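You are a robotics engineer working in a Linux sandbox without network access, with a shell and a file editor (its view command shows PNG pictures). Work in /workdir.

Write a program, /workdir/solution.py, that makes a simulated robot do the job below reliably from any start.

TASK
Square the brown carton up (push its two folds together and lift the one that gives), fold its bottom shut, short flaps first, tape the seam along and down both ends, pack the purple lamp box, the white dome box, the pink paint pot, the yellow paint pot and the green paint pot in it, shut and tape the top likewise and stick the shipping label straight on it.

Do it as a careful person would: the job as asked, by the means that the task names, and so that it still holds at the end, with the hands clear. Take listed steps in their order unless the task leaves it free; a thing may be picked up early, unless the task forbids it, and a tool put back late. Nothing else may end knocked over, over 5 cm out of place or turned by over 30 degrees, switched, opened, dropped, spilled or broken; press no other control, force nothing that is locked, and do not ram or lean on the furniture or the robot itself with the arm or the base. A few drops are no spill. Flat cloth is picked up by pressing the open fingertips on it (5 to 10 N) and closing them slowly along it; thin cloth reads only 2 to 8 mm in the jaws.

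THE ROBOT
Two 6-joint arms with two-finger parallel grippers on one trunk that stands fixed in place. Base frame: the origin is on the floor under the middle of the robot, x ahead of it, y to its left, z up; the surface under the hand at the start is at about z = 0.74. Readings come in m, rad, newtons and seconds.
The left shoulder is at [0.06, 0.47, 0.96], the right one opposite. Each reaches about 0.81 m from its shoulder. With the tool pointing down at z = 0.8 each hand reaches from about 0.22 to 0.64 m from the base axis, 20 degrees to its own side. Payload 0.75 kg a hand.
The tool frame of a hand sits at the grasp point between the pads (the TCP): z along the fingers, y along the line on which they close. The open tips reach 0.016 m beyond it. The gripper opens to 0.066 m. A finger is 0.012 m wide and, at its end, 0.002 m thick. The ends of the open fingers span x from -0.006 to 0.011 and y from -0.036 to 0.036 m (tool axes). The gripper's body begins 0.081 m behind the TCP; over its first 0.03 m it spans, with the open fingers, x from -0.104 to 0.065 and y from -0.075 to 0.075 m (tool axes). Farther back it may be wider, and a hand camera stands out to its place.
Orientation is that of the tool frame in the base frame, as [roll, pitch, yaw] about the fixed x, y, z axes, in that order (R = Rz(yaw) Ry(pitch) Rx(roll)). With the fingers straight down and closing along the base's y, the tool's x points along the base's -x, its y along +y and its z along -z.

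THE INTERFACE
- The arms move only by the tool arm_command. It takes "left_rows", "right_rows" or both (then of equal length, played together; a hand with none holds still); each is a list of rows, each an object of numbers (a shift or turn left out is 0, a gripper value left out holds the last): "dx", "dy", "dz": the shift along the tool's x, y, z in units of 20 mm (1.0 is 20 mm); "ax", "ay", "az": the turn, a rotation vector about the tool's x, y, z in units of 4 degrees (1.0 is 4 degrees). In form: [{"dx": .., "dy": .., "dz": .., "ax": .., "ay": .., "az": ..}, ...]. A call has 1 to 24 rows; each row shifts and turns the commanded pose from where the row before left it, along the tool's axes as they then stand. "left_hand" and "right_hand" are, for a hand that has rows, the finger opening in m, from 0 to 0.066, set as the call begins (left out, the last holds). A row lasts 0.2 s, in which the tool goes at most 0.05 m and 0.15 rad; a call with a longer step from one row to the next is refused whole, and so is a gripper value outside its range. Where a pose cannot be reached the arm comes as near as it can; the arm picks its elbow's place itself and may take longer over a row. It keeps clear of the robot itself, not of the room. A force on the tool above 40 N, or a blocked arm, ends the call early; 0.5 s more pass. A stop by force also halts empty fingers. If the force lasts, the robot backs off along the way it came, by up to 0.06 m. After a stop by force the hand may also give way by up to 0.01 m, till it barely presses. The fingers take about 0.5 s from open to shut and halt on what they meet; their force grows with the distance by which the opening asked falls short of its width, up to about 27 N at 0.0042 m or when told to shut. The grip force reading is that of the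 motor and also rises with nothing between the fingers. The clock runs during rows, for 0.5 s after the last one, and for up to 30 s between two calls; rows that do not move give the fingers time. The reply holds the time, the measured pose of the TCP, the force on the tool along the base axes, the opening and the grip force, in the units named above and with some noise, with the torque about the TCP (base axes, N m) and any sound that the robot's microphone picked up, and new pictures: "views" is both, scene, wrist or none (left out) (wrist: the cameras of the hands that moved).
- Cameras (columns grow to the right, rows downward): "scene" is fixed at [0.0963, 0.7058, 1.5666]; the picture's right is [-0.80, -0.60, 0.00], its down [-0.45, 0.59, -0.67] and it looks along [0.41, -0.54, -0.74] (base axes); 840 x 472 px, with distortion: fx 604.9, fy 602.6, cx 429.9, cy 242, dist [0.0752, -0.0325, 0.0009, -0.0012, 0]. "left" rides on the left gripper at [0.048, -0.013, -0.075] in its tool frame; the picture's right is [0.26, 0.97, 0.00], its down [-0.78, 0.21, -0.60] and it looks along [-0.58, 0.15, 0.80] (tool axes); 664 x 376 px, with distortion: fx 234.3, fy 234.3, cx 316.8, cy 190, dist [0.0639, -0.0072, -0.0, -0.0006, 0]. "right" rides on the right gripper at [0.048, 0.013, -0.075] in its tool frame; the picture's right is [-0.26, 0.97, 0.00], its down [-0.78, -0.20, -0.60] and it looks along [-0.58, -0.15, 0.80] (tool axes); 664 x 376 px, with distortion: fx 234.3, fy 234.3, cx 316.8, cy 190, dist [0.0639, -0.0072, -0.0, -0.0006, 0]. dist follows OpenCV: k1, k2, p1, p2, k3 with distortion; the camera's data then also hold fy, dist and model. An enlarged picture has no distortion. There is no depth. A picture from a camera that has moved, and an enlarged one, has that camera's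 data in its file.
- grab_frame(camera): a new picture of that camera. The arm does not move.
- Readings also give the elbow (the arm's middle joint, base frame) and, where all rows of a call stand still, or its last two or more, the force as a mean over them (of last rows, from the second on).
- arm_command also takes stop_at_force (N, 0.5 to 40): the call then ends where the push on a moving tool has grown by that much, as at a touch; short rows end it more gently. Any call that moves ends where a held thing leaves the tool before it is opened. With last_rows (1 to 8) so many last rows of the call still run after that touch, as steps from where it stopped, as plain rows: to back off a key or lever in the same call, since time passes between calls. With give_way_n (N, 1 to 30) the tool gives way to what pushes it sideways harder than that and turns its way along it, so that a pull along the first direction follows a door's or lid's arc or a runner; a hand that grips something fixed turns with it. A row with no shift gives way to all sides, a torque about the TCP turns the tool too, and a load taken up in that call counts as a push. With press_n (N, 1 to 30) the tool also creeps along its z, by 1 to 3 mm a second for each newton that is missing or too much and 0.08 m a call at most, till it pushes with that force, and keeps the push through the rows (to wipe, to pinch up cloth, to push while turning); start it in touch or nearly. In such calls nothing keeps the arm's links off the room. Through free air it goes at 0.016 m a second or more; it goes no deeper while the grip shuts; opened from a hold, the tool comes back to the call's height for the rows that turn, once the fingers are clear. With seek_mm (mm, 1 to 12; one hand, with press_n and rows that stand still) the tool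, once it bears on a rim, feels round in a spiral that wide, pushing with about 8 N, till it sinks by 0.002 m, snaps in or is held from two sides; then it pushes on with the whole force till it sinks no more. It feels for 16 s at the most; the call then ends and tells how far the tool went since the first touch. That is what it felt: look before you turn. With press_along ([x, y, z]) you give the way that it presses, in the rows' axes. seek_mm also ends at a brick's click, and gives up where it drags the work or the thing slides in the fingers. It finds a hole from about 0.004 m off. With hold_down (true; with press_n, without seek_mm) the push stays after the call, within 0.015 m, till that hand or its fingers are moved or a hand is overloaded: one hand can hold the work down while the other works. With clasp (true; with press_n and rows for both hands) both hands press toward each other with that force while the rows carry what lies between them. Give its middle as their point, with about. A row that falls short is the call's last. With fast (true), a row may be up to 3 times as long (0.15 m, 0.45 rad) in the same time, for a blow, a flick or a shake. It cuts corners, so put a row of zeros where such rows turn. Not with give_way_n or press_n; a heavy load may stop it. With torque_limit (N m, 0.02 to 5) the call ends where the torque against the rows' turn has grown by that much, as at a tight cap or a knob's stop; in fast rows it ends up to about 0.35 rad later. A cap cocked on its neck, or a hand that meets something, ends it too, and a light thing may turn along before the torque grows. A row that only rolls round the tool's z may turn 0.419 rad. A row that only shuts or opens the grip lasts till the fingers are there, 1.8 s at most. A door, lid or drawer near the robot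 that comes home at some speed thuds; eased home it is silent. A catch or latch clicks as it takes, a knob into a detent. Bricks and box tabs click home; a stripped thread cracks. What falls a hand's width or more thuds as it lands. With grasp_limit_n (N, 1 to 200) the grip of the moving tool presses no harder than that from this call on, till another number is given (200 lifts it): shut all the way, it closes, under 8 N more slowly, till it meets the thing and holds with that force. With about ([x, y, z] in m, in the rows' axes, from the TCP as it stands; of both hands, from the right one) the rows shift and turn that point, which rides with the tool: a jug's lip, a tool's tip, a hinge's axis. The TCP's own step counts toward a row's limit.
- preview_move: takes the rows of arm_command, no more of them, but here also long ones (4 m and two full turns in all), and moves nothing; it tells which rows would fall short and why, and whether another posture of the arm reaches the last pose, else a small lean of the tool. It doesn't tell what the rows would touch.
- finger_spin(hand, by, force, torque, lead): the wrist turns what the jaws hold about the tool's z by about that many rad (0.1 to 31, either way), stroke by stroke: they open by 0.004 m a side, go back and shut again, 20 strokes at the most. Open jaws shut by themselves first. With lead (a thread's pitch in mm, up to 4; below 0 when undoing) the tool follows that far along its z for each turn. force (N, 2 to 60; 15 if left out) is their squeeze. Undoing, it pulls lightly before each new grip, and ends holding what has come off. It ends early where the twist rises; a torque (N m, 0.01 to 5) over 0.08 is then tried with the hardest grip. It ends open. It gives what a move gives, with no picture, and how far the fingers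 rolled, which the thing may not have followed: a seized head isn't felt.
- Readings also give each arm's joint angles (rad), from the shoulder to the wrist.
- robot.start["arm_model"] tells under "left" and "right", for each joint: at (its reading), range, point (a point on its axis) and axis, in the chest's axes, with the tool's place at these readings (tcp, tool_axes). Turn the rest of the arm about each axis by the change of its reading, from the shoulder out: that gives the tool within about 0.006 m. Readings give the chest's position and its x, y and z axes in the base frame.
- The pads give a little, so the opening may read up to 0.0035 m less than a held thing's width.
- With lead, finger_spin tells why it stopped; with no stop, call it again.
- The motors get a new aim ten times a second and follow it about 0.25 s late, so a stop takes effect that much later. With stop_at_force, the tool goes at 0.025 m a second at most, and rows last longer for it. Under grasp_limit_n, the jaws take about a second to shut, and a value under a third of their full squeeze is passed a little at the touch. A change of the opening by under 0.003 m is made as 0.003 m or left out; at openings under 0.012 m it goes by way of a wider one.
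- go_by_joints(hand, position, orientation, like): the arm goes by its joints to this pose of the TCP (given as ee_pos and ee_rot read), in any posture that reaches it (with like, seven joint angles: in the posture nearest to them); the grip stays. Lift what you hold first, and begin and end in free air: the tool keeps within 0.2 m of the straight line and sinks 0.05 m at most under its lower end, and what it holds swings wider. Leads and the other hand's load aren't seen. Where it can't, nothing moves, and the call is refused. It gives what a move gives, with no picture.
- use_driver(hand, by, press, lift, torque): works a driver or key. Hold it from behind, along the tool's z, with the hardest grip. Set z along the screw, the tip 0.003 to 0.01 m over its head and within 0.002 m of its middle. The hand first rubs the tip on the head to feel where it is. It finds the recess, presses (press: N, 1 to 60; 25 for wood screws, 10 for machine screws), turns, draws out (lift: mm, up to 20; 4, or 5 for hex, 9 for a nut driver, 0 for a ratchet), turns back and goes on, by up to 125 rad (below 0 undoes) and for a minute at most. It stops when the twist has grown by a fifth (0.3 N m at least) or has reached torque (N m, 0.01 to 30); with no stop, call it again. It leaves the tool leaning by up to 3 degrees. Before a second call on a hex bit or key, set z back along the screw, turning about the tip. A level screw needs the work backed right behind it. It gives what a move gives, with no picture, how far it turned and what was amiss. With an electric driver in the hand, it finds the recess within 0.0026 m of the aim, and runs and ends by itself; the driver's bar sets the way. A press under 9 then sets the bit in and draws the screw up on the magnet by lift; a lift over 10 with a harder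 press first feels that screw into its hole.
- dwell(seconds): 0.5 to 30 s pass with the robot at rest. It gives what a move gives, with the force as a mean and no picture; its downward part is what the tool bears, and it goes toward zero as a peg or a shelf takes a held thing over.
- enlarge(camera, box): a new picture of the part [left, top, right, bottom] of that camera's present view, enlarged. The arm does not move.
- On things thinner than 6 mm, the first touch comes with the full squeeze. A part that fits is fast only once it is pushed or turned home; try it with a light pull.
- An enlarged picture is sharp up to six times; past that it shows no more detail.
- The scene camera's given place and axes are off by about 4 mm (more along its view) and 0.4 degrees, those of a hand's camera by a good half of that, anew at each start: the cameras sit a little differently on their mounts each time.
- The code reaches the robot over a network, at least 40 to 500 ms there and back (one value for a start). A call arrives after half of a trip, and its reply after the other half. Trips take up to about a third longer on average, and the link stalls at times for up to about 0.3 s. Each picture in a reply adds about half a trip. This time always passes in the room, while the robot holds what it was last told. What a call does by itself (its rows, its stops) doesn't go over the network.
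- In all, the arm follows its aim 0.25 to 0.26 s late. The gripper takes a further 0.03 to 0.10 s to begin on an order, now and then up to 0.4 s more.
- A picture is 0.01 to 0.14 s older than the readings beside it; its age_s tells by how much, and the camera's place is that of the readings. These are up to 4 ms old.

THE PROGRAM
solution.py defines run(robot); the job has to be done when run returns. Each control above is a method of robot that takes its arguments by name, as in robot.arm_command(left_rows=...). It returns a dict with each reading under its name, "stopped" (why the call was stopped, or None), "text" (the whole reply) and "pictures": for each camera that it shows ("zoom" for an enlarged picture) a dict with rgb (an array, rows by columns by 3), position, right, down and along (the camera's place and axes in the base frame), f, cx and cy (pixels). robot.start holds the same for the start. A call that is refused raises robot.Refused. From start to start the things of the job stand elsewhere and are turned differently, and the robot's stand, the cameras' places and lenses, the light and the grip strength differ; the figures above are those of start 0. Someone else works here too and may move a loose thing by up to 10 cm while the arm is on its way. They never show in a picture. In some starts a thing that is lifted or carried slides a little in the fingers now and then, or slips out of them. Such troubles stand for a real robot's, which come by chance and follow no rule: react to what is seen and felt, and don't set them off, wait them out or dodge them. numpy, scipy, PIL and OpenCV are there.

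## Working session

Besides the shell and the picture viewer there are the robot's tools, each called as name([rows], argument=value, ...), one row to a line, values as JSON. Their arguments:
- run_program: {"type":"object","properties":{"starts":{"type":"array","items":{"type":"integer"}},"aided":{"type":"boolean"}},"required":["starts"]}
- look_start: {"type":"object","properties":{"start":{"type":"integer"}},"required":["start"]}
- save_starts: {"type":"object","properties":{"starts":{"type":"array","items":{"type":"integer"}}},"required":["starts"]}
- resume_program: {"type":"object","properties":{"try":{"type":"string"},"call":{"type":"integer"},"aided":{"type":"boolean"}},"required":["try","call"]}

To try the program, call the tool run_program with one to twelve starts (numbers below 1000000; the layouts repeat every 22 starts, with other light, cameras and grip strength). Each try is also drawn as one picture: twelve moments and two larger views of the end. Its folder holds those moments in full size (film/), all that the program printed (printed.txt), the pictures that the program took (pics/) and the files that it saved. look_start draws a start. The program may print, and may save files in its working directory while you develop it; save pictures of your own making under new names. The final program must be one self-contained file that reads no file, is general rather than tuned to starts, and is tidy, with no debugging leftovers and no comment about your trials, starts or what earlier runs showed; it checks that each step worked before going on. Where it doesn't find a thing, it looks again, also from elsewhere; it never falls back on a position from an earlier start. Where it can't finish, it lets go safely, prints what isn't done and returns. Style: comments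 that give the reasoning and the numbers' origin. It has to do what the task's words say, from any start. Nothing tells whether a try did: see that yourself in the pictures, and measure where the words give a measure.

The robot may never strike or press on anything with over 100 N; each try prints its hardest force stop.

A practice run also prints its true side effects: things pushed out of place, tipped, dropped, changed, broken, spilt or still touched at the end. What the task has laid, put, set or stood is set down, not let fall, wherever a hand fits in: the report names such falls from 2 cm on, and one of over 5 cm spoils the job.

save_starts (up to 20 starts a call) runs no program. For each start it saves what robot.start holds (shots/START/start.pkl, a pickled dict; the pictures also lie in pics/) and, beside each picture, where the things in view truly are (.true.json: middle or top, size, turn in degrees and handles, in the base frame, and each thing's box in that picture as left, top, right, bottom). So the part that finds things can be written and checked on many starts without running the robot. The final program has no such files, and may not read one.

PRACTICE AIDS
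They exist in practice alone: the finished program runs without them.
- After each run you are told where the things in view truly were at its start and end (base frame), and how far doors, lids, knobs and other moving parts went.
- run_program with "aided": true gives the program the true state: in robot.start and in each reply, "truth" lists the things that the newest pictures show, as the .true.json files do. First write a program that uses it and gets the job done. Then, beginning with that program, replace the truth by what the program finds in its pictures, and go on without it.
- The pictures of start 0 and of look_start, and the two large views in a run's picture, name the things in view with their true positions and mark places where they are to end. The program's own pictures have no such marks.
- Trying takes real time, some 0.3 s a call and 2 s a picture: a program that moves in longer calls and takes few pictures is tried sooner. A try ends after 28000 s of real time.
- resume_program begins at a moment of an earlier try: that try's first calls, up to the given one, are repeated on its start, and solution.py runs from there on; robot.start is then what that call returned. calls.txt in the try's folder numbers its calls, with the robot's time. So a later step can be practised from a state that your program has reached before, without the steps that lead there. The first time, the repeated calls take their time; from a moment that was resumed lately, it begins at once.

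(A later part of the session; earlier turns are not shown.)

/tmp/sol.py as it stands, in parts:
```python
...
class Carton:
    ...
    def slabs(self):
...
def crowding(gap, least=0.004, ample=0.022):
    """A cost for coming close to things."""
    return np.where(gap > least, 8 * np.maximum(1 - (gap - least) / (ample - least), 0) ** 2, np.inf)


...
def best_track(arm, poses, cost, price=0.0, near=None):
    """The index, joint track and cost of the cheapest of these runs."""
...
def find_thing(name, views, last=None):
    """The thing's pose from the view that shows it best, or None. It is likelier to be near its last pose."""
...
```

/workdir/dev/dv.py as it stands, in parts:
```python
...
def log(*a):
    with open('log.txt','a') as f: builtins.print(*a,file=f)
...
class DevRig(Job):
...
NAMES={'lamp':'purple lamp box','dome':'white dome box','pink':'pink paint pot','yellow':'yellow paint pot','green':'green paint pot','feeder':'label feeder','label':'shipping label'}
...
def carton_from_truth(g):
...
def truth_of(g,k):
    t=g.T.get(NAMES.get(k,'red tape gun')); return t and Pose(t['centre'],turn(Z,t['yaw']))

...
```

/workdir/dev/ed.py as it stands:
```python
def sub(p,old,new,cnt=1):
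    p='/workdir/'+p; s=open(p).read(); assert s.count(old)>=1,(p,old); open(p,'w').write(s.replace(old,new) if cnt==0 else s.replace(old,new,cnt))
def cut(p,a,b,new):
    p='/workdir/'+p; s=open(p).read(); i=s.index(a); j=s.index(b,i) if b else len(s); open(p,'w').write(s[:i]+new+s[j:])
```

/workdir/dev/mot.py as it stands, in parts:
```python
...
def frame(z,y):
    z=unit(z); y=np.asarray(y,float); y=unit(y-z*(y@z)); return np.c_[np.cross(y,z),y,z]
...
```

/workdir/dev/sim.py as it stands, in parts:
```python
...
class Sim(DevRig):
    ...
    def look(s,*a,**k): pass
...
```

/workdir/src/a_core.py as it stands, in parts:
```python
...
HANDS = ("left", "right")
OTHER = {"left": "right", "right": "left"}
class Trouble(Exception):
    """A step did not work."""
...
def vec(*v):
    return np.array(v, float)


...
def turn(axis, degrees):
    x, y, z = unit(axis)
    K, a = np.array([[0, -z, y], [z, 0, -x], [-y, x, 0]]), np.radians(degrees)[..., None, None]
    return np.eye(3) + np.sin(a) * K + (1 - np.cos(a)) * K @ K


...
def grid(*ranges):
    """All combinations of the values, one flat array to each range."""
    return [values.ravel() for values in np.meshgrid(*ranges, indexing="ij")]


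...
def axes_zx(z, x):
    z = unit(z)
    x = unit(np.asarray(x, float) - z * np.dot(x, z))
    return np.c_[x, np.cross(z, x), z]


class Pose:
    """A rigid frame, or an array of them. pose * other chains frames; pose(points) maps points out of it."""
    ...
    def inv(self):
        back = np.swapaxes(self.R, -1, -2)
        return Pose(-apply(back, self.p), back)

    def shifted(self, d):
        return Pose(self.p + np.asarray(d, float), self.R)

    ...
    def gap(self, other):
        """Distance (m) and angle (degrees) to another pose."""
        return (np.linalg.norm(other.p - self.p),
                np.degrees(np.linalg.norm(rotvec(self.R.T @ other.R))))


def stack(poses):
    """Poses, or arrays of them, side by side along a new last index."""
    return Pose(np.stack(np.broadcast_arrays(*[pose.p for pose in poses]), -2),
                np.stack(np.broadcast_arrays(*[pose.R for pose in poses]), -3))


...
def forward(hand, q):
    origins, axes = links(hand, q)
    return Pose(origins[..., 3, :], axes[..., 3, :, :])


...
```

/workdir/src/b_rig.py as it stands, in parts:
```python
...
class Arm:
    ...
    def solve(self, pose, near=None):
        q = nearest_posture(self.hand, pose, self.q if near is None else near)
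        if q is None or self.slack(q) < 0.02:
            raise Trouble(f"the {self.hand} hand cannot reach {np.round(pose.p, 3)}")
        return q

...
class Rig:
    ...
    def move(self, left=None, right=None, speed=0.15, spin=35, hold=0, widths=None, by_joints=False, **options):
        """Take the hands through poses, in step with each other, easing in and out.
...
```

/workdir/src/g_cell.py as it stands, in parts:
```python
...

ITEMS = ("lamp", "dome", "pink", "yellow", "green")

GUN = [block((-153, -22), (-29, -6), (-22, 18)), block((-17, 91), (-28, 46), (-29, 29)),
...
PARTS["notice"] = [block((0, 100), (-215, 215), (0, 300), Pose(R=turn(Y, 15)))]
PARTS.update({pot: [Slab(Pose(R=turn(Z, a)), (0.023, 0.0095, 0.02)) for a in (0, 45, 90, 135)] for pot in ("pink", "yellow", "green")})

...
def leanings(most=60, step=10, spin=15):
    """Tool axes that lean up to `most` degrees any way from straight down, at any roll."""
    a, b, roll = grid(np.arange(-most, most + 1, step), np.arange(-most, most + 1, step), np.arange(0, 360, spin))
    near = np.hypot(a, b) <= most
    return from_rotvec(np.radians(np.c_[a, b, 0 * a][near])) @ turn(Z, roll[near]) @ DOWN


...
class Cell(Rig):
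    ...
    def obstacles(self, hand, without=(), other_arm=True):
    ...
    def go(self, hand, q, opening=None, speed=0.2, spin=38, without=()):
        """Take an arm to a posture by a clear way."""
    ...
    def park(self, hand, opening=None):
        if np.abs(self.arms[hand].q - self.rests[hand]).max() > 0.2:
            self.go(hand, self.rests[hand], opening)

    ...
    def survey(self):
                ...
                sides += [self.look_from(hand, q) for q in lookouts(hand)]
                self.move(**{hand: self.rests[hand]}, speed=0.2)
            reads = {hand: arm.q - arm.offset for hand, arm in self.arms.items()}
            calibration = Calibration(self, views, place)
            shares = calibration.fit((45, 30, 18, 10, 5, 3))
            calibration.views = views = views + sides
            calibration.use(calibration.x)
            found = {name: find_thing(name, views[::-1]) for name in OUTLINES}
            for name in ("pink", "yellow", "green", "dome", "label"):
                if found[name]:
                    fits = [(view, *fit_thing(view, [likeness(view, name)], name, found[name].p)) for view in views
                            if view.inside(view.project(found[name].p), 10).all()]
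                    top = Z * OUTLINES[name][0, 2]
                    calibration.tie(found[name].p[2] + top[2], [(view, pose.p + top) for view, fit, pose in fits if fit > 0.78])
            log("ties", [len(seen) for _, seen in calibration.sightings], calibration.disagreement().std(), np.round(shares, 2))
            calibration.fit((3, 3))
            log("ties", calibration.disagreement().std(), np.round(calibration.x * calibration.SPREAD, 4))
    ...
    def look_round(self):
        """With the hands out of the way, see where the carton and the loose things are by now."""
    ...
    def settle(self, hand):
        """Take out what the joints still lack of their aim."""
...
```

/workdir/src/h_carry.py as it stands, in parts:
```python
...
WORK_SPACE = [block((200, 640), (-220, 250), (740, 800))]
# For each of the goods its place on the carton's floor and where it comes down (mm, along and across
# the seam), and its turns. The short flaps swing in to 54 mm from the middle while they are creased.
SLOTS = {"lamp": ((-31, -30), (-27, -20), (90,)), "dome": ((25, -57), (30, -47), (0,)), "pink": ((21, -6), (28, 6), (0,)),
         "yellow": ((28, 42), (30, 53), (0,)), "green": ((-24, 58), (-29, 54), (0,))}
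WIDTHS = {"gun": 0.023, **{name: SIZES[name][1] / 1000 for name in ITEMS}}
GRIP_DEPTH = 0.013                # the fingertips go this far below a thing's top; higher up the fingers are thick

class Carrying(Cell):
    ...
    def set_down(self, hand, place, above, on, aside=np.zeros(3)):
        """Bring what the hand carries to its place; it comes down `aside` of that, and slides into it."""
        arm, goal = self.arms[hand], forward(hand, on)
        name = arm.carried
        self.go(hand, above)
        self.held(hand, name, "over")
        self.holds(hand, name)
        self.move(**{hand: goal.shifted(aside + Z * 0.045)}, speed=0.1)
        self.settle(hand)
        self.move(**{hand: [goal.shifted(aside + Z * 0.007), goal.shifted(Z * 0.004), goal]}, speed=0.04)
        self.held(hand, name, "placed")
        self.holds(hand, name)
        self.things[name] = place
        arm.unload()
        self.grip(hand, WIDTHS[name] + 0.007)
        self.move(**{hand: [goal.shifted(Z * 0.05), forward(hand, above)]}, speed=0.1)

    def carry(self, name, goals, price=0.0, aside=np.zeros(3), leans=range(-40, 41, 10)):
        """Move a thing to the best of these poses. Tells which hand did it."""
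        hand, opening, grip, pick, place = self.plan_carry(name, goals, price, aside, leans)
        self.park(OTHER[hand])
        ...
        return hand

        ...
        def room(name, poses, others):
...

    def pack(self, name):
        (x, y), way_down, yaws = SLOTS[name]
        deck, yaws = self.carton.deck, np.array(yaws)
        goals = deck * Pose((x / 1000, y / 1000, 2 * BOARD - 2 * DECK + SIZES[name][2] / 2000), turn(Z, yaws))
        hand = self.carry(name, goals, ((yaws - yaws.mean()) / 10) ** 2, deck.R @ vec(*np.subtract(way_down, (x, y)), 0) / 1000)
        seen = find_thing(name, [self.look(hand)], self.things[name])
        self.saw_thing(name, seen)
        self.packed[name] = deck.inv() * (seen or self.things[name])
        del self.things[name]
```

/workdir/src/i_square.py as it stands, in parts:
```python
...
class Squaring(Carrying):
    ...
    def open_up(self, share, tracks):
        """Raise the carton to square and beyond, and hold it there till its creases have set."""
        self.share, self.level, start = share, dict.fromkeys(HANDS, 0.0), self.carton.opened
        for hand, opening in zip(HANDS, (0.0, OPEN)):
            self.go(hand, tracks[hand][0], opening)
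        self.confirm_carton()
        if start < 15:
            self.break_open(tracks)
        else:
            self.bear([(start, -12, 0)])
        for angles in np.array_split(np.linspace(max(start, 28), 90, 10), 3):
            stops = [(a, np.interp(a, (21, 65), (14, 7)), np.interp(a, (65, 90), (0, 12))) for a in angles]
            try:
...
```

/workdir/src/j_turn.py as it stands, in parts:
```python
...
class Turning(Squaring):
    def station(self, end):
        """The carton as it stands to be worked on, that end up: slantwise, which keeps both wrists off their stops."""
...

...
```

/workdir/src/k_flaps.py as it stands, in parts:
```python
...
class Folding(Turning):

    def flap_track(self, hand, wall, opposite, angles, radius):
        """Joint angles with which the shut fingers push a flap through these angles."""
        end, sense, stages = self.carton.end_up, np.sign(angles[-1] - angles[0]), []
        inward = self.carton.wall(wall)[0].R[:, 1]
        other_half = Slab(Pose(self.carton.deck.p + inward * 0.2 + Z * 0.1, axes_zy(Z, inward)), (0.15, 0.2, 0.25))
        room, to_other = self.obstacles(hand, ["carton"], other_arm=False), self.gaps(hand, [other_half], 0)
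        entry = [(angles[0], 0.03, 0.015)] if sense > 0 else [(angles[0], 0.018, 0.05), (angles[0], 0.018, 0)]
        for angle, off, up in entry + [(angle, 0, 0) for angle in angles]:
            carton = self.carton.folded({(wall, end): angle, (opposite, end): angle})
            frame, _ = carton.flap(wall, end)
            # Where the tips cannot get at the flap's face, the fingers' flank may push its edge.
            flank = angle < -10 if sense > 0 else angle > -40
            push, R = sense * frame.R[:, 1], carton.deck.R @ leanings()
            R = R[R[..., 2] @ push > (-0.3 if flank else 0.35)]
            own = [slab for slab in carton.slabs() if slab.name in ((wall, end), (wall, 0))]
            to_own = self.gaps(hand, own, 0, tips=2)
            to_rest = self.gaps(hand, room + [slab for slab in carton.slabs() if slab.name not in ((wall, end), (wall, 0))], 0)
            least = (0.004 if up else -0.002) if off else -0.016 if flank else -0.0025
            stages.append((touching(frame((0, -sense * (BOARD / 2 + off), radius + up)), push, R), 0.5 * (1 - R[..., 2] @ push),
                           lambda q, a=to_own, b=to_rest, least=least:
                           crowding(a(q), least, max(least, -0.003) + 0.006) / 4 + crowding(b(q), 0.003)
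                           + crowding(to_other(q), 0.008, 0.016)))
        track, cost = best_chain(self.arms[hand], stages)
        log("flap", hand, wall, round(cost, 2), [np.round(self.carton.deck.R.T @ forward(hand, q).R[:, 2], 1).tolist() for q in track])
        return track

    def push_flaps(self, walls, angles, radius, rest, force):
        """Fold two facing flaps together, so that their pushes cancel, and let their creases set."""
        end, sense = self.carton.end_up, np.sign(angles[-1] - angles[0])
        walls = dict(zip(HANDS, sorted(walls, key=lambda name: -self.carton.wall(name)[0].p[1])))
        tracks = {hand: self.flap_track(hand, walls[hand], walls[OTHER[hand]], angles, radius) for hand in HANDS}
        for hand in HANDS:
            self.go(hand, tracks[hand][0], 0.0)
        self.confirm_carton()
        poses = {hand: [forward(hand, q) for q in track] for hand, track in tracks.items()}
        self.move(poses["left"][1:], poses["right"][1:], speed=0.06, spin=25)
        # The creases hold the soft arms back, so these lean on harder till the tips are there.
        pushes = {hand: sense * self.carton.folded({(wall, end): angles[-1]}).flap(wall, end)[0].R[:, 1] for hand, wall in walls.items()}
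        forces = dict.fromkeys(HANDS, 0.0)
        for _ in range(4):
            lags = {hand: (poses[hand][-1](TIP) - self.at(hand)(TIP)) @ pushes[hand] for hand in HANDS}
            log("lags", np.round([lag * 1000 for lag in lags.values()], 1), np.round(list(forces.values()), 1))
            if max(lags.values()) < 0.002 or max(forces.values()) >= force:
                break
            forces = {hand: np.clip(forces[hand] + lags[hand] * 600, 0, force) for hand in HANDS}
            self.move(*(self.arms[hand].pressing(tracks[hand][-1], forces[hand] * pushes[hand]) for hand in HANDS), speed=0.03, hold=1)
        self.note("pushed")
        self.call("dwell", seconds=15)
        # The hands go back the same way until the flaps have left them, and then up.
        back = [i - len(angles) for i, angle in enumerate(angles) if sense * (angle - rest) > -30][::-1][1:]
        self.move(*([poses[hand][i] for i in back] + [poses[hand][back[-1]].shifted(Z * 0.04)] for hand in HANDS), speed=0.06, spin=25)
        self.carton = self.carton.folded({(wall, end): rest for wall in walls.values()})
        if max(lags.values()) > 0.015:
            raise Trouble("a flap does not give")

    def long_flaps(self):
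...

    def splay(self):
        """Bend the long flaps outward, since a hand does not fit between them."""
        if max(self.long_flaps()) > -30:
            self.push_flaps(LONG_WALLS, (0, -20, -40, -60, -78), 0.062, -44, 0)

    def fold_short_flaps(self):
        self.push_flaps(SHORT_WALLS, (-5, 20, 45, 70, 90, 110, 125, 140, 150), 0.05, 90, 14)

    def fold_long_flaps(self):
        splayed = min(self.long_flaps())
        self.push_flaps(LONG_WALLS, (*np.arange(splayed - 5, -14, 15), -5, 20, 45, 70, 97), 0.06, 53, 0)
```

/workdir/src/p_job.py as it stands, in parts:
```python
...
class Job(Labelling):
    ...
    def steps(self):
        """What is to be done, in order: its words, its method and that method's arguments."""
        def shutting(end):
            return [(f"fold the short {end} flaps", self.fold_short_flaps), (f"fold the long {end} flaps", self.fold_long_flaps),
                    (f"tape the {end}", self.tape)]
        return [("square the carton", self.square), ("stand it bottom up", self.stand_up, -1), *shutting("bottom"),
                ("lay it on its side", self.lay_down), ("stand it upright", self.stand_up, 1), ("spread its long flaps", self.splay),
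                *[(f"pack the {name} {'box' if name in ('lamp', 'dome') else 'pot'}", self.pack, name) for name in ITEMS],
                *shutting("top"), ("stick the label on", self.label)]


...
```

```bash
cd /workdir; cat dev/dv.py; cat dev/sim.py dev/t_all.py
```

```text
# development helpers: loads the source parts into one namespace
import glob, os, pickle, builtins, time, json
for _f in sorted(glob.glob('/workdir/src/*.py')): exec(compile(open(_f).read(),_f,'exec'))
np.set_printoptions(precision=4,suppress=True,linewidth=200)
def log(*a):
    with open('log.txt','a') as f: builtins.print(*a,file=f)
SHORT={'brown carton':'C'}
class DevRig(Job):
    T={}
    def __init__(s,robot,state=None):
        s.T={}; s.n=0; s.track=[]
        for t in robot.start.get('truth') or []: s.T[t['name']]=t
        if state:
            st=pickle.load(open(state,'rb')); s.blank(); s.__dict__.update(st); s.robot=robot; SHOULDER.update(st.get('shoulder',{}))
            for a in s.arms.values():
                for k,v in Arm(a.hand).__dict__.items(): a.__dict__.setdefault(k,v)
            if isinstance(s.packed,list): s.packed={n:s.carton.deck.inv()*s.things.pop(n) for n in s.packed}
            if 'backdrop' not in st and hasattr(robot,'arm_command'): old_backdrop(s,os.path.dirname(state))
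            if 'edge' not in st: s.bound_table(); s.set_bias()
        else: Job.__init__(s,robot)
    def set_bias(s):
        if 'brown carton' in s.T: s.bias=(s.carton.slabs()[0].pose.p-s.T['brown carton']['centre'])*[1,1,0]
    def call(s,name,**a):
        r=Rig.call(s,name,**a); s.n+=1
        for t in r.get('truth') or []: t['n']=s.n; s.T[t['name']]=t
        if 'left_ee_pos' in r:
            with open('rec.pkl','ab') as f: pickle.dump([(h,None,s.read_joints(h),s.arms[h].q-s.arms[h].offset,s.arms[h].drive,s.arms[h].weight,r[h+'_force'],r[h+'_wrist_torque'],s.n) for h in HANDS if s.arms[h].sent is not None],f)
            extra=[l for l in r['text'].split('\n') if not l.startswith(('stops so far','left_','right_','clock','chest','left joints','right joints'))]
            if extra or r['stopped']: log('   call',s.n,r['stopped'],extra)
        return r
    def save(s,name):
        d={k:v for k,v in s.__dict__.items() if k not in('robot','views','track')}; d['shoulder']=dict(SHOULDER); d['reply']={k:v for k,v in s.reply.items() if k!='pictures'}
        pickle.dump(d,open(f'c{s.n}.pkl','wb')); log('SAVED',name,'after call',s.n)
    def rep(s,tag='',hands=HANDS):
        o=f"[{tag}] n={s.n} t={s.reply['clock']}"
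        for h in hands:
            p=s.at(h); a=s.arms[h].aim
            o+=f"\n   {h[0]} p={np.round(p.p,3)} e={np.round((p.p-a.p)*1000).astype(int)} a={np.round(np.degrees(rotvec(p.R@a.R.T)),1)} F={np.round(s.reply[h+'_force']).astype(int)} w={s.reply[h+'_width']} eq={np.round(np.degrees(s.joints(h)-s.arms[h].q),1)} q={np.round(s.joints(h),2)}"
        log(o)
    def car(s,tag=''):
        o=f'   CARTON {tag} n={s.n}:'
        t=s.T.get('brown carton')
        if t: o+=f"{'' if t.get('n')==s.n else ' (old)'} c={t['centre']} yaw={t['yaw']} tilt={t['tilt']}"
        for n,t in sorted(s.T.items(),key=lambda kv:kv[0].split()[-2:][::-1]+[kv[0]]):
            if 'now' in t and t.get('n')==s.n:
                w=n.split()[2:]; o+=f" {w[0][0].upper()}{w[1][0]}={t['now']:.0f}"
        log(o)
    def true_carton(s):
        t=s.T['brown carton']; P={k[13:]:v for k,v in s.T.items() if k.startswith('brown carton ') and 'pivot' in v}
        fresh={k:v for k,v in P.items() if v.get('n')==t.get('n')}
        x=rot_z(np.radians(t['yaw']+180))[:,0]
        z=[-np.array(v['axis']) if False else np.array(v['axis']) for k,v in fresh.items() if k.endswith('wall')]
        return t,fresh
def loadview(path):
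    c=json.load(open(path.replace('.png','.json'))); c['rgb']=cv2.imread(path)[:,:,::-1].copy(); return c
def show(ims,cols=2,scale=1.0,out='/workdir/v/m1.png'):
    h=max(i.shape[0] for i in ims); w=max(i.shape[1] for i in ims); rows=(len(ims)+cols-1)//cols
    M=np.zeros((h*rows,w*cols,3),np.uint8)
    for k,i in enumerate(ims): M[k//cols*h:k//cols*h+i.shape[0],k%cols*w:k%cols*w+i.shape[1]]=i
    cv2.imwrite(out,cv2.resize(M,None,fx=scale,fy=scale,interpolation=cv2.INTER_AREA)[:,:,::-1])
def dots(im,uv,col=(0,255,0),r=1):
    for p in uv:
        if np.all(np.abs(p)<3000): cv2.circle(im,(int(round(p[0]*4)),int(round(p[1]*4))),int(r*4),col,-1,cv2.LINE_AA,2)
    return im
def tipped(p,R,tip=(0.004,0,0.016)): return Pose(np.array(p,float)-R@np.array(tip,float),R)
def snap(g,c=(0.47,0.03,0.83),r=(0.2,0.27,0.12)): return g.look('scene',Slab(Pose(c),r).corners())
def gunlog(g,tag=''):
    t=g.T['red tape gun']; p=g.at('right').inv()
    c=p(t['centre']); h=p(t['handles'][0])
    log(f"   GUN {tag} n={g.n}/{t['n']} c={t['centre']} yaw={t['yaw']} tilt={t['tilt']} in tool: c={np.round(c*1000)} h={np.round(h*1000)} w={g.opening('right')} ff={g.reply['right_finger_force']} F={np.round(g.reply['right_force'],1)} T={g.reply['right_wrist_torque']}",[k for k in t if k not in('name','centre','size','yaw','tilt','foot_top_z','handles','n')])
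TIPC=vec(0.0045,0,0.016)
def touch(point,R,push,opening=0.0,depth=0.0):
    "tool pose whose tip's foremost corner touches the plane through point (push = direction into it)"
    push=unit(push); back=0.0055*abs(R[:,0]@push)+(opening/2+0.002)*abs(R[:,1]@push)
    return Pose(np.array(point,float)+push*(depth-back)-R@TIPC,R)
def tcarton(g):
    "centre frame of the tube from the truth: x along long wall, z toward top flaps"
    T={k[13:]:v for k,v in g.T.items() if k.startswith('brown carton ') and v.get('n')==g.n and 'pivot' in v}
    return T
def parts(g):
    for k,v in sorted(tcarton(g).items()): log('      ',k,v['centre'],v['axis'],v['now'])
def reach(hand,*poses):
    for P in poses: builtins.print(hand,np.round(P.p,3),np.round(P.R[:,2],2),[np.round(q,2) for q in postures(hand,P)])
def swing(hand,a,b,point,n=12,arc=0.0):
    "wrist joints go straight from a to b while the tool-fixed point goes straight"
    pa,pb=forward(hand,a)(point),forward(hand,b)(point); out=[]; q=a.copy()
    for t in np.arange(1,n+1)/n:
        q=np.r_[q[:3],(a+(b-a)*t)[3:]]; goal=pa+(pb-pa)*t+Z*arc*np.sin(np.pi*t)
        for _ in range(8):
            P,ax,pt=chain(hand,q); p=P(point); J=np.cross(ax[:3],p-pt[:3]).T
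            q[:3]+=np.clip(np.linalg.solve(J,goal-p),-0.2,0.2)
        out.append(q.copy())
    return out

def settle(g,hand,n=2):
    arm=g.arms[hand]
    for _ in range(n):
        arm.trim=arm.trim+(arm.q-g.joints(hand))*0.9; g.play({hand:[arm.q]*2})
def drawshape(im,view,shape,k=0,col=(0,255,0)):
    E=[(a,b) for a in range(8) for b in range(a) if bin(a^b).count('1')==1]
    for p,R,h in zip(shape.p[k],shape.R[k],shape.half):
        c=Slab(Pose(p,R),h).corners()
        for a,b in E:
            uv=view.project(np.linspace(c[a],c[b],6))
            if np.abs(uv).max()<999: cv2.polylines(im,[np.round(uv*4).astype(np.int32)],False,col,1,cv2.LINE_AA,2)
    return im
NAMES={'lamp':'purple lamp box','dome':'white dome box','pink':'pink paint pot','yellow':'yellow paint pot','green':'green paint pot','feeder':'label feeder','label':'shipping label'}
def things_from_truth(g):
    for k,n in list(NAMES.items())+[('gun',n) for n in g.T if 'tape gun' in n]:
        if n in g.T and k!='feeder': t=g.T[n]; g.things[k]=Pose(t['centre'],turn(Z,t['yaw']))
def carton_from_truth(g):
    "fits the carton's frame to the true places of its parts; flaps that are not listed keep their angle"
    n=max(v.get('n',0) for k,v in g.T.items() if k.startswith('brown carton'))
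    P={k[13:]:v for k,v in g.T.items() if k.startswith('brown carton ') and 'pivot' in v and v.get('n',0)==n}
    C=Carton(Pose(),g.carton.opened,g.carton.flaps)
    for k,v in P.items():
        w=k.split()
        if w[1]=='wall': C.opened=v['now'] if w[0]!='back' else 180-v['now']
        else: C.flaps[w[0],1 if w[1]=='top' else -1]=v['now']
    S={s.name:s for s in C.slabs()}; a=[]; b=[]
    for k,v in P.items():
        w=k.split(); e={'wall':0,'top':1,'bottom':-1}[w[1]]
        a.append(S[w[0],e].pose.p); b.append(v['centre'])
        if e: a.append(C.flap(w[0],e)[0].p); b.append(v['pivot'])
    if g.T['brown carton'].get('n',0)==n: a.append(S['front',0].pose.p); b.append(g.T['brown carton']['centre'])
    a,b=np.array(a),np.array(b); R=Rotation.align_vectors(b-b.mean(0),a-a.mean(0))[0].as_matrix()
    C.pose=Pose(b.mean(0)-R@a.mean(0),R); return C
def _see(g,*a,**k):
    g.carton=carton_from_truth(g); things_from_truth(g); m=g.carton.middle
    log('   truth carton',np.round(m.p,4),'x',np.round(m.R[:,0],3),'z',np.round(m.R[:,2],3),g.carton.opened)
def _saw(g,view,sil,c):
    free=[(w,c.end_up) for w in LONG_WALLS] if c.stands else []
    pickle.dump(([view],g.carton,free,c,g.T,g.n,[sil]),open(f'see{g.n:03d}.pkl','wb'))
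    o=f'   SAW n={g.n} d={sil.disagreement(c):.3f} moved={g.carton.middle.gap(c.middle)[0]*1000:.0f} mid={np.round(c.middle.p,3)} open={c.opened:.1f} '+' '.join(f'{k[0][0]}{k[1]}={c.flaps[k]:.0f}' for k in free)
    try:
        t=carton_from_truth(g); b=getattr(g,'bias',np.zeros(3)); o+=f' | err={np.round((c.middle.p-t.middle.p-b)*1000,1)} {np.round(np.degrees(rotvec(c.pose.R@t.pose.R.T)),1)} true open={t.opened:.0f} '+' '.join(f'{t.flaps[k]:.0f}' for k in free)
    except Exception as e: o+=' no truth'
    log(o)
def _sawt(g,name,seen):
    t=truth_of(g,name) if g.T else None; b=getattr(g,'bias',np.zeros(3))
    log('   SAW',name,g.n,seen and np.round((seen.p-g.things[name].p)*1000,1),'err',seen and t and (np.round((seen.p-t.p-b)*1000,1),round((seen.gap(t)[1]+2)%SYMMETRY[name]-2,1)))
DevRig.saw=_saw; DevRig.saw_thing=_sawt
def _note(g,tag): g.rep(tag); g.car()
DevRig.note=_note
def roll(g,tag):
    H=g.at('right')*g.gun_held; G=g.carton.deck.inv()*H; b=getattr(g,'bias',np.zeros(3))
    t=g.T['red tape gun']; c=H.inv()(t['centre']+b); d=H.inv()(t['handles'][0]+b)-c
    pry=np.degrees(np.arctan2(-d[1],-d[0]))-10.7; dr=np.degrees(np.arctan2(d[2],-d[0]))
    true=G*Pose(c,turn(Z,pry)@turn(Y,dr))
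    log(f"  {np.round(np.array(tag)*[1000,1000,1,1,1]).astype(int)} n={g.n} roller={np.round(G(ROLLER)*1000).astype(int)} true={np.round(true(ROLLER)*1000).astype(int)} pitch={np.degrees(np.arctan2(G.R[2,0],-G.R[0,0])):.0f} pry={pry:.0f} dr={dr:.0f} c={np.round(c*1000).astype(int)} t6={g.bears('right')[5]:.2f} w={g.opening('right')*1000:.1f} ff={g.reply['right_finger_force']:.0f} C={np.round(np.array(g.T['brown carton']['centre'][:2])*1000).astype(int)}")
def gq(g,x,z,pitch,ang=0,f=0,near=None):
    q=g.right.solve(g.gun_on_deck(np.array(x),z,pitch)*g.gun_held.inv(),near)
    return g.right.pressing(q,-f*(g.carton.deck.R@vec(np.sin(np.radians(ang)),0,np.cos(np.radians(ang)))),g.gun_held(ROLLER))
def rolls(g,stops,speed=0.03,spin=15,hold=1):
    stops=np.array([g.last_stop]+list(stops),float); out=[]; q=g.right.q
    for a,b in zip(stops,stops[1:]):
        n=int(np.max(np.abs(b-a)[:3]/(0.012,0.012,5)))+1
        for x,z,p,fx,fz in np.linspace(a,b,n+1)[1:]:
            q=g.right.solve(g.gun_on_deck(np.array(x),z,p)*g.gun_held.inv(),q)
            out.append(g.right.pressing(q,g.carton.deck.R@vec(fx,0,fz),g.gun_held(ROLLER)))
    g.last_stop=stops[-1]; g.move(right=out,speed=speed,spin=spin,hold=hold); roll(g,np.round(stops[-1],3))
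    return (g.carton.deck.inv()*g.at('right')*g.gun_held)(ROLLER)
def gunsweep(g,stops):
    out=[]; q=g.right.q
    for x,z,p in stops:
        q=g.right.solve(g.gun_on_deck(np.array(x),z,p)*g.gun_held.inv(),q); s=Shape.arm('right',q,0.022,g.right.load)
        out+=[Slab(Pose(p,R),h) for p,R,h in zip(s.p[0],s.R[0],s.half)]
    return out

def guarded(f):
    import traceback
    def run(robot):
        try: f(robot)
        except Exception: log(traceback.format_exc()); builtins.print('EXC',traceback.format_exc().splitlines()[-1])
    return run
def truth_of(g,k):
    t=g.T.get(NAMES.get(k,'red tape gun')); return t and Pose(t['centre'],turn(Z,t['yaw']))

def _sawr(g,name,seen):
    t=truth_of(g,name) if g.T else None; b=getattr(g,'bias',np.zeros(3)); last=g.things[name]
    if not seen or last.gap(seen)[0]>0.006 or (t and np.linalg.norm((t.p-last.p+b)[:2])>0.007):
        log('   ROUND',name,g.n,'moved',seen and np.round((seen.p-last.p)*1000),'true',t and np.round((t.p+b-last.p)*1000))
def _held(g,hand,name,tag):
    if name=='gun' and 'red tape gun' in g.T: return droop(g,tag)
    t=g.T.get(NAMES.get(name,'red tape gun')); b=getattr(g,'bias',np.zeros(3))
    if t: log(f"   HELD {name} {tag} n={g.n}/{t.get('n')} w={g.opening(hand)} in tool={np.round(g.at(hand).inv()(t['centre']+b)*1000)} tilt={t.get('tilt')} yaw={t['yaw']}"+(f" deck={np.round(g.carton.deck.inv()(t['centre']+b)*1000)}" if tag in('placed','laid','stuck') else ''))
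def _trouble(g,e):
    import traceback
    log('TROUBLE',g.n,e,' '.join(f'{f.name}:{f.lineno}' for f in traceback.extract_tb(e.__traceback__)[1:])); g.note('trouble')
    if getattr(g,'halt',False): raise RuntimeError(str(e))
DevRig.saw_round=_sawr; DevRig.held=_held; DevRig.trouble=_trouble
def work(g,first=0,last=99):
    for k,st in list(enumerate(g.steps()))[first:last]:
        g.k=k; t0=time.process_time(); log(f'=== {k} {st[1].__name__}',*st[2:],'n',g.n,'clock',g.reply['clock']); g.attempt(*st[1:])
    g.look_round(); g.save('end'); log('DONE',g.reply['clock'],'cpu',time.process_time())
def droop(g,tag=''):
    t=g.T['red tape gun']; p=(g.at('right')*GUN_GRIP.inv()).inv(); b=getattr(g,'bias',np.zeros(3))
    c=p(t['centre']+b); h=p(t['handles'][0]+b); d=h-c
    log(f"   DROOP {tag} n={g.n}/{t['n']} t={g.reply['clock']} {np.degrees(np.arctan2(d[2],-d[0])):.1f} yaw {np.degrees(np.arctan2(-d[1],-d[0])):.1f} c={np.round(c*1000)} h={np.round(h*1000)} tilt={t['tilt']} w={g.opening('right')} ff={g.reply['right_finger_force']} model={np.round(np.degrees(rotvec((GUN_GRIP*g.gun_held).R)),1)}")
def old_backdrop(g,d):
    st=d.split('start')[1]; d=[x for x in sorted(glob.glob(f'/workdir/runs/*_start{st}'))[::-1] if glob.glob(x+'/pics/00[56]_scene.png') and glob.glob(x+'/see02*.pkl')][0]
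    v=View(loadview(sorted(glob.glob(d+'/pics/00[56]_scene.png'))[0])); v.camera='scene'; g.place(v)
    keep=g.carton; g.carton=pickle.load(open(sorted(glob.glob(d+'/see02*.pkl'))[0],'rb'))[1]; g.paint_out(v); g.carton=keep
# the job with no robot: arms go where they are told, things are where they are believed
import sys,os; sys.path.insert(0,'/workdir/dev'); os.makedirs('/tmp/dry',exist_ok=True); os.chdir('/tmp/dry')
import dv
from dv import *
LAY=pickle.load(open('/workdir/st/layouts.pkl','rb'))
class Sim(DevRig):
    def __init__(s,k):
        L=LAY[k]; s.T={}; s.heard=''; s.n=0; s.rows=0; s.trail=[]; s.halt=True; s.arms={h:Arm(h) for h in HANDS}; s.left,s.right=s.arms['left'],s.arms['right']
        s.scene=View({**L['eye'],'rgb':np.zeros((472,840,3),np.uint8)}); s.scene_fix=Pose(); s.blank(); s.reply={'clock':0}
        s.rests={h:s.resting(h) for h in HANDS}
        for h,a in s.arms.items(): a.q=s.rests[h]; a.sent=a.aim; a.width=OPEN
        s.call('x'); s.things={n:Pose(*p) for n,p in L['things'].items()}; s.carton=flat_carton(*L['flat']); s.bound_table()
    def call(s,name,**a):
        for h in HANDS:
            s.reply[h+'_joint angles']=np.insert(s.arms[h].q,2,0); s.reply[h+'_width']=s.arms[h].width; s.reply[h+'_force']=0
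        s.rows+=len(a.get('left_rows',a.get('right_rows',[]))); s.n+=1; s.reply.update(stopped=None,text=''); s.heard+='rip'+(' snap' if getattr(s,'stop',None) and s.stop[3]<0 and s.stop[2]<-50 else ''); return s.reply
    def note(s,*a): pass
    def save(s,*a): pass
    def see_carton(s,*a,**k): pass
    def held(s,*a): pass
    def has(s,*a): return True
    def pinches(s,*a): pass
    def see_gun(s,*a,**k): pass
    def pry(s): return getattr(s,'PRY',25) if s.stop[0]>0.125 and s.levered<0 and (s.stop[3] or s.stop[2]<-43 and s.stop[1]<-0.02) else 0
    def feel_table(s,*a): return dict.fromkeys(HANDS,0.0)
    def look_round(s): [s.park(h) for h in HANDS]
    def bear(s,*a,**k): return (Squaring.bear(s,*a,**k),0.41-0.01*(a[0][-1][0]==21))[1]
    def play(s,tracks,*a,**k):
        for h,t in tracks.items(): s.trail+=[(getattr(s,'k',0),h,q,s.arms[h].width,s.arms[h].load) for q in t[::2]]
        return Rig.play(s,tracks,*a,**k)
    def at(s,hand): return forward(hand,getattr(s,'rest_on',{}).get(hand,s.joints(hand)))
    def see_thing(s,*a,**k): return Pose()
    def look(s,*a,**k): pass
dv.likeness=lambda *a:None
dv.contrast=lambda v,i,o,poses,w:1-np.linalg.norm(poses.p-poses.p.mean(0),axis=1)
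dv.snap=dv.roll=lambda *a,**k:None
dv.find_thing=lambda n,v,last=None:last if n=="label" and last.p[2]>0.83 else None
Arm.pressing=lambda s,q,*a:q
def plot(g,extra=(),txt=''):
    im=np.full((300,520,3),255,np.uint8); P=lambda p:(int((0.7-p[1])*370),int((0.9-p[0])*370))
    for x in np.arange(0.2,0.81,0.1): cv2.line(im,P((x,-0.7)),P((x,0.7)),(225,225,225),1)
    for y in np.arange(-0.6,0.61,0.1): cv2.line(im,P((0.1,y)),P((0.9,y)),(225,225,225) if abs(y)>.01 else (150,150,150),1)
    cv2.line(im,P((g.edge,-0.7)),P((g.edge,0.7)),(255,150,150),1)
    def draw(slabs,col):
        for b in slabs: cv2.polylines(im,[cv2.convexHull(np.array([P(c) for c in b.corners()]))],True,col,1)
    for slabs,col in extra: draw(slabs,col)
    C={'pink':(255,100,160),'yellow':(220,190,0),'green':(0,150,0),'lamp':(130,0,200),'dome':(0,150,200),'gun':(255,0,0)}
    for n,p in g.things.items(): draw(placed(p,PARTS[n]),C.get(n,(0,0,0)))
    draw(g.carton.slabs(),(170,120,60)); cv2.putText(im,txt,(5,20),0,0.55,(0,0,0),1); cv2.rectangle(im,(0,0),(519,299),(0,0,0)); return im
from sim import *
import faulthandler; faulthandler.dump_traceback_later(int(os.environ.get("TO",500)),exit=True)
import traceback
os.makedirs(f'/tmp/dry/{os.getpid()}',exist_ok=True); os.chdir(f'/tmp/dry/{os.getpid()}')
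ks=[int(a) for a in sys.argv[1:]] or range(20)
for k in ks:
    open('log.txt','w'); g=Sim(k); t0=time.time(); msg='ok'
    try: work(g)
    except (RuntimeError,Trouble) as e: msg=f'step {g.k} '+[l for l in open('log.txt') if l.startswith('TROUBLE')][-1].strip()
    L=open('log.txt').read(); open(f'/tmp/dry/log{k}.txt','w').write(L); L=L.splitlines()
    pickle.dump((g.trail,g.edge),open(f'/tmp/dry/trail{k}.pkl','wb'))
    print(k,msg,g.n,'calls',round(g.rows*0.2),'s',f'{time.time()-t0:.0f}s',[l.split()[1] for l in L if l.startswith('clear')],
      'stand',[l.split()[1][0]+l.split()[2][:4] for l in L if l.startswith('stand')],'lay',[l.split()[2][0]+l.split()[3][:4] for l in L if l.startswith('lay down')],
      'flap',[round(float(l.split()[3])) for l in L if l.startswith('flap')],'hold',[round(float(l.split()[1])) for l in L if l.startswith('hold')],flush=True)
```

```bash
cd /workdir; mkdir -p bak/1600 && cp src/*.py bak/1600/; cat > /tmp/e.py <<'EOF'
import sys; sys.path.insert(0,'/workdir/dev')
from ed import *
f='src/k_flaps.py'
sub(f,'''    def flap_track(self, hand, wall, opposite, angles, radius):
        """Joint angles with which the shut fingers push a flap through these angles."""''','''    def flap_track(self, hand, wall, opposite, angles, radius, opening):
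        """Joint angles with which the fingertips push a flap through these angles; open ones both bear on it."""''')
sub(f,'''self.gaps(hand, [other_half], 0)''','''self.gaps(hand, [other_half], opening)''')
sub(f,'''            push, R = sense * frame.R[:, 1], carton.deck.R @ leanings()
''','''            push, R = sense * frame.R[:, 1], carton.deck.R @ leanings()
            if opening:
                skew, lean, roll = grid([-15, 0, 15], np.arange(-60, 61, 5) + angle, [-90, 90])
                R = frame.R @ turn(Y, skew) @ turn(X, lean) @ DOWN @ turn(Z, roll)
''')
sub(f,'''            to_own = self.gaps(hand, own, 0, tips=2)
            to_rest = self.gaps(hand, room + [slab for slab in carton.slabs() if slab.name not in ((wall, end), (wall, 0))], 0)
''','''            to_own = self.gaps(hand, own, opening, tips=2)
            to_rest = self.gaps(hand, room + [slab for slab in carton.slabs() if slab not in own], opening)
''')
sub(f,'''            own = [slab for slab in carton.slabs() if slab.name in ((wall, end), (wall, 0))]
''','''            slabs = carton.slabs()
            own = [slab for slab in slabs if slab.name in ((wall, end), (wall, 0))]
''')
sub(f,'''[slab for slab in carton.slabs() if slab not in own]''','''[slab for slab in slabs if slab not in own]''')
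sub(f,'''radius + up)), push, R), 0.5''','''radius + up)), push, R, opening), 0.5''')
sub(f,'''    def push_flaps(self, walls, angles, radius, rest, force):''','''    def push_flaps(self, walls, angles, radius, rest, force=0.0, opening=0.0):''')
sub(f,'''angles, radius) for hand in HANDS}''','''angles, radius, opening) for hand in HANDS}''')
sub(f,'''self.go(hand, tracks[hand][0], 0.0)''','''self.go(hand, tracks[hand][0], opening)''')
sub(f,'''        if max(lags.values()) > 0.015:
''','''        # A crease alone leaves the tips 5 to 9 mm short, and less than 2 mm once they lean on it.
        if max(lags.values()) > (0.008 if force else 0.015):
''')
cut(f,'''    def splay(self):''','''    def fold_short_flaps''','''    def splay(self):
        """Bend the long flaps outward, since a hand does not fit between them."""
        if max(self.long_flaps()) > -30:
            # The fingers are open, for between two single tips the light carton would swing round.
            self.push_flaps(LONG_WALLS, (0, -20, -40, -60, -78), 0.062, -44, opening=OPEN)
            self.look_round()
        if max(self.long_flaps()) > -30:
            raise Trouble("a long flap still stands up")

''')
sub(f,'''0.06, 53, 0)''','''0.06, 53)''')
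f='src/h_carry.py'
cut(f,'''# For each of the goods''','''WIDTHS =''','''# For each of the goods its place on the carton's floor and where it comes down (mm, along and across
# the seam), and its turn. They keep to the middle, since the short flaps swing far down while they are creased.
SLOTS = {"lamp": ((-31, -30), (-27, -20), 90), "dome": ((22, -57), (27, -47), 0), "pink": ((17, -6), (25, 6), 0),
         "yellow": ((24, 42), (29, 53), 0), "green": ((-22, 59), (-29, 54), 0)}
FLOOR = 2 * BOARD - 2 * DECK      # the inside of the bottom, from the deck
''')
sub(f,'''        self.move(**{hand: [goal.shifted(aside + Z * 0.007), goal.shifted(Z * 0.004), goal]}, speed=0.04)
''','''        self.move(**{hand: [goal.shifted(aside + Z * 0.007), goal.shifted(Z * 0.004), goal]}, speed=0.04)
        # The joints' friction leaves the hand a little short.
        self.move(**{hand: goal.shifted(np.clip(goal.p - self.at(hand).p, -0.005, 0.005))}, speed=0.03)
''')
cut(f,'''    def pack(self, name):''',None,'''    def pack(self, name):
        (x, y), way_down, yaw = SLOTS[name]
        deck = self.carton.deck
        goal = deck * Pose((x / 1000, y / 1000, FLOOR + SIZES[name][2] / 2000), turn(Z, yaw))
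        hand = self.carry(name, goal[None], aside=deck.R @ vec(*np.subtract(way_down, (x, y)), 0) / 1000)
        self.packed[name] = deck.inv() * self.things.pop(name)
        self.see_goods(hand)

    def see_goods(self, hand):
        """Look straight down into the carton, past the open fingers, and measure what is in it."""
        deck = self.carton.deck
        height, roll = grid([0.2, 0.23], np.arange(0, 360, 15))
        poses = deck * Pose(np.outer(height, Z), turn(Z, roll) @ DOWN @ turn(Y, 14)) * Pose(-CAMERA)
        gaps = self.gaps(hand, self.obstacles(hand), OPEN)
        self.go(hand, best_track(self.arms[hand], poses[:, None], lambda q, k: crowding(gaps(q)), near=self.arms[hand].q)[1][0], OPEN)
        view = self.look(hand)
        for name, pose in self.packed.items():
            seen = find_thing(name, [view], deck * pose)
            if seen and seen.gap(deck * pose)[0] < 0.03:
                self.packed[name] = deck.inv() * seen
            self.saw_packed(name, seen)

    def jut(self, name):
        """How far a packed thing stands in the arc that the edge of a short flap sweeps."""
        length, width, height = np.array(SIZES[name]) / 1000
        pose, drop = self.packed[name], HALF_SHORT_WALL - DECK - FLOOR - height
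        half = length / 2 if name in POTS else np.abs(pose.R[0, :2]) @ (length, width) / 2
        return abs(pose.p[0]) + half - LONG / 2 + np.sqrt(FLAP ** 2 - drop ** 2), half

    def tuck(self, name):
        """Rake a packed thing toward the middle with the shut fingers' edge. Tells which hand did it."""
        (jut, half), pose, deck = self.jut(name), self.packed[name], self.carton.deck
        out = np.sign(pose.p[0]) * deck.R[:, 0]
        lean, swing = grid(np.arange(4, 25, 4), [-30, -15, 0, 15, 30])
        # 13 mm above the tips, the fingers' edge lies 4.5 mm from the tool's axis.
        touch = Pose(deck(pose.p) + out * half + Z * SIZES[name][2] / 2000, turn(Z, swing) @ axes_zx(-Z, out) @ turn(Y, lean)) * Pose((0.0045, 0, -0.003))
        steps = stack([touch.shifted(out * way + Z * up) for way, up in ((0.006, 0.04), (0.01, 0), (-jut - 0.006, 0))])
        found = []
        for hand in HANDS:
            gaps = self.gaps(hand, self.room + [slab for slab in self.carton.slabs()], 0.0)
            with suppress(Trouble):
                found.append((*best_track(self.arms[hand], steps, lambda q, k: crowding(gaps(q), 0.0, 0.012), lean / 10)[:0:-1], hand))
        if not found:
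            raise Trouble(f"the {name} cannot be reached in the carton")
        cost, track, hand = min(found, key=lambda f: f[0])
        log("tuck", name, jut, hand, cost)
        above, beside, through = (forward(hand, q) for q in track)
        self.park(OTHER[hand])
        self.go(hand, self.arms[hand].solve(above.shifted(Z * 0.1), track[0]), 0.0)
        for pose, speed in ((above, 0.08), (beside, 0.04), (through, 0.02)):
            self.move(**{hand: pose}, speed=speed)
            self.settle(hand)
        self.move(**{hand: [through.shifted(out * 0.005), above, above.shifted(Z * 0.1)]}, speed=0.08)
        self.packed[name] = self.packed[name].shifted(-deck.R.T @ out * (jut + 0.006))
        return hand

    def make_way(self):
        """See that the goods leave the short flaps 3 mm of room."""
        hand = "left"
        for _ in range(5):
            self.see_goods(hand)
            name = max(self.packed, key=self.jut)
            if self.jut(name)[0] < -0.003:
                return
            hand = self.tuck(name)
''')
f='src/p_job.py'
sub(f,'''                *shutting("top")''','''                ("move the goods clear of the flaps", self.make_way), *shutting("top")''')
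f='src/g_cell.py'
sub(f,'''ITEMS = ("lamp", "dome", "pink", "yellow", "green")
''','''POTS = ("pink", "yellow", "green")
ITEMS = ("lamp", "dome", *POTS)
CAMERA = vec(0.048, 0, -0.075)    # where a hand's camera sits, in the tool's frame
''')
sub(f,'''for pot in ("pink", "yellow", "green")})''','''for pot in POTS})''')
sub(f,'''for name in ("pink", "yellow", "green", "dome", "label"):''','''for name in (*POTS, "dome", "label"):''')
EOF
cat dev/ed.py; python /tmp/e.py; cat >> dev/dv.py <<'EOF'
def _sawp(g,name,seen):
    t=truth_of(g,name) if g.T else None; b=getattr(g,'bias',np.zeros(3)); o=f'   PACKED {name} n={g.n} seen={bool(seen)} at={np.round(g.packed[name].p[:2]*1000)} jut={g.jut(name)[0]*1000:.0f}'
    if t:
        try:
            d=carton_from_truth(g).deck.inv()*t; o+=f" true={np.round(d.p*1000)} ({g.T[NAMES[name]].get('n')}) tilt={g.T[NAMES[name]].get('tilt')}"
        except Exception: pass
    log(o)
DevRig.saw_packed=_sawp
EOF
cat dev/build.py; sed -n 1,40p src/a_core.py; grep -n "^def axes_z" -A8 src/a_core.py
```

```text
def sub(p,old,new,cnt=1):
    p='/workdir/'+p; s=open(p).read(); assert s.count(old)>=1,(p,old); open(p,'w').write(s.replace(old,new) if cnt==0 else s.replace(old,new,cnt))
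def cut(p,a,b,new):
    p='/workdir/'+p; s=open(p).read(); i=s.index(a); j=s.index(b,i) if b else len(s); open(p,'w').write(s[:i]+new+s[j:])
# src/*.py -> one tidy file, without the development calls
import ast,glob,re,sys
src=open('/workdir/src/0_head.txt').read()+''.join(open(f).read() for f in sorted(glob.glob('/workdir/src/*.py')))
DEV={'note','save','saw','saw_thing','saw_round','held','trouble'}
def dev(e):
    if isinstance(e,ast.IfExp): return dev(e.body)
    if not isinstance(e,ast.Call): return False
    f=e.func
    return (isinstance(f,ast.Name) and f.id in('log','roll')) or (isinstance(f,ast.Attribute) and f.attr in DEV and getattr(f.value,'id','')=='self')
drop=set()
for n in ast.walk(ast.parse(src)):
    if isinstance(n,ast.Expr) and dev(n.value): drop|=set(range(n.lineno,n.end_lineno+1))
out=''.join(l for i,l in enumerate(src.splitlines(True),1) if i not in drop)
out=out.replace('        self.blank()\n\n    def blank(self):\n','').replace('            self.views = views\n','')
ast.parse(out); open(sys.argv[1] if sys.argv[1:] else '/workdir/solution.py','w').write(out); print(out.count('\n'),'lines')
from contextlib import suppress

import cv2
import numpy as np
from scipy.ndimage import gaussian_filter, map_coordinates
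from scipy.optimize import least_squares
from scipy.spatial.distance import cdist
from scipy.spatial.transform import Rotation

X, Y, Z = np.eye(3)
TABLE = 0.74                      # height of the table top, from the job's description
HANDS = ("left", "right")
OTHER = {"left": "right", "right": "left"}


class Trouble(Exception):
    """A step did not work."""


class NoWay(Trouble):
    """The robot refused what was planned for it."""


# ---------------------------------------------------------------- geometry

def vec(*v):
    return np.array(v, float)


def unit(v):
    v = np.asarray(v, float)
    return v / np.linalg.norm(v)


def turn(axis, degrees):
    x, y, z = unit(axis)
    K, a = np.array([[0, -z, y], [z, 0, -x], [-y, x, 0]]), np.radians(degrees)[..., None, None]
    return np.eye(3) + np.sin(a) * K + (1 - np.cos(a)) * K @ K


76:def axes_zy(z, y):
77-    """Tool axes with the fingers along z, closing as nearly along y as that allows."""
78-    z = unit(z)
79-    y = unit(np.asarray(y, float) - z * np.dot(y, z))
80-    return np.c_[np.cross(y, z), y, z]
81-
82-
83:def axes_zx(z, x):
84-    z = unit(z)
85-    x = unit(np.asarray(x, float) - z * np.dot(x, z))
86-    return np.c_[x, np.cross(z, x), z]
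87-
88-
89-class Pose:
90-    """A rigid frame, or an array of them. pose * other chains frames; pose(points) maps points out of it."""
91-
```

```bash
cd /workdir; sed -i "s/'saw_round','held'/'saw_round','saw_packed','held'/" dev/build.py; cat > /tmp/e.py <<'EOF'
import sys; sys.path.insert(0,'/workdir/dev')
from ed import *
f='src/h_carry.py'
cut(f,'''    def jut(self, name):''','''    def tuck''','''    def outer_edge(self, name):
        """How far from the middle a packed thing reaches along the seam."""
        pose, size = self.packed[name], np.array(SIZES[name]) / 1000
        return abs(pose.p[0]) + (size[0] if name in POTS else np.abs(pose.R[0]) @ size) / 2

    def jut(self, name):
        """How far a packed thing stands in the arc that the edge of a short flap sweeps."""
        drop = HALF_SHORT_WALL - DECK - FLOOR - SIZES[name][2] / 1000
        return self.outer_edge(name) - LONG / 2 + np.sqrt(FLAP ** 2 - drop ** 2)

''')
sub(f,'''        (jut, half), pose, deck = self.jut(name), self.packed[name], self.carton.deck
        out = np.sign(pose.p[0]) * deck.R[:, 0]
''','''        (x, y, _), deck, way = self.packed[name].p, self.carton.deck, self.jut(name) + 0.007
        out, rim = np.sign(x) * deck.R[:, 0], deck((np.sign(x) * self.outer_edge(name), y, FLOOR + SIZES[name][2] / 1000))
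''')
sub(f,'''Pose(deck(pose.p) + out * half + Z * SIZES[name][2] / 2000, turn''','''Pose(rim, turn''')
sub(f,'''touch.shifted(out * way + Z * up) for way, up in ((0.006, 0.04), (0.01, 0), (-jut - 0.006, 0))])''','''touch.shifted(out * off + Z * up) for off, up in ((0.006, 0.04), (0.009, 0), (-way, 0))])''')
sub(f,'''self.room + [slab for slab in self.carton.slabs()]''','''self.room + self.carton.slabs()''')
sub(f,'''log("tuck", name, jut, hand, cost)''','''log("tuck", name, way, hand, cost)''')
sub(f,'''.shifted(-deck.R.T @ out * (jut + 0.006))''','''.shifted(-np.sign(x) * way * X)''')
sub(f,'''self.jut(name)[0] < -0.003''','''self.jut(name) < -0.003''')
sub('dev/dv.py','g.jut(name)[0]*1000','g.jut(name)*1000')
EOF
python /tmp/e.py; cat > dev/t_tuck.py <<'EOF'
from sim import *
k=int(sys.argv[1]); open('log.txt','w'); g=Sim(k)
g.carton=g.station(1)
for n in ITEMS: g.things.pop(n)
for n in ITEMS:
    (x,y),_,yaw=SLOTS[n]; g.packed[n]=Pose((x/1000+np.sign(x)*0.013,y/1000,FLOOR+SIZES[n][2]/2000),turn(Z,yaw))
t=time.time(); g.splay(); print('splay',time.time()-t); g.make_way(); print(time.time()-t)
print(''.join(l for l in open('log.txt') if l.startswith(('flap','tuck','route','TROU'))))
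EOF
cd dev; timeout 250 python t_tuck.py 3; timeout 250 python t_tuck.py 10
```

```text
splay 0.7273564338684082
splay 0.8051974773406982Traceback (most recent call last):
  File "/workdir/dev/t_tuck.py", line 7, in <module>
    t=time.time(); g.splay(); print('splay',time.time()-t); g.make_way(); print(time.time()-t)
                                                            ~~~~~~~~~~^^
  File "/workdir/src/h_carry.py", line 185, in make_way
    hand = self.tuck(name)
  File "/workdir/src/h_carry.py", line 164, in tuck
    raise Trouble(f"the {name} cannot be reached in the carton")
dv.Trouble: the dome cannot be reached in the carton
Traceback (most recent call last):
  File "/workdir/dev/t_tuck.py", line 7, in <module>
    t=time.time(); g.splay(); print('splay',time.time()-t); g.make_way(); print(time.time()-t)
                                                            ~~~~~~~~~~^^
  File "/workdir/src/h_carry.py", line 185, in make_way
    hand = self.tuck(name)
  File "/workdir/src/h_carry.py", line 164, in tuck
    raise Trouble(f"the {name} cannot be reached in the carton")
dv.Trouble: the dome cannot be reached in the carton
```

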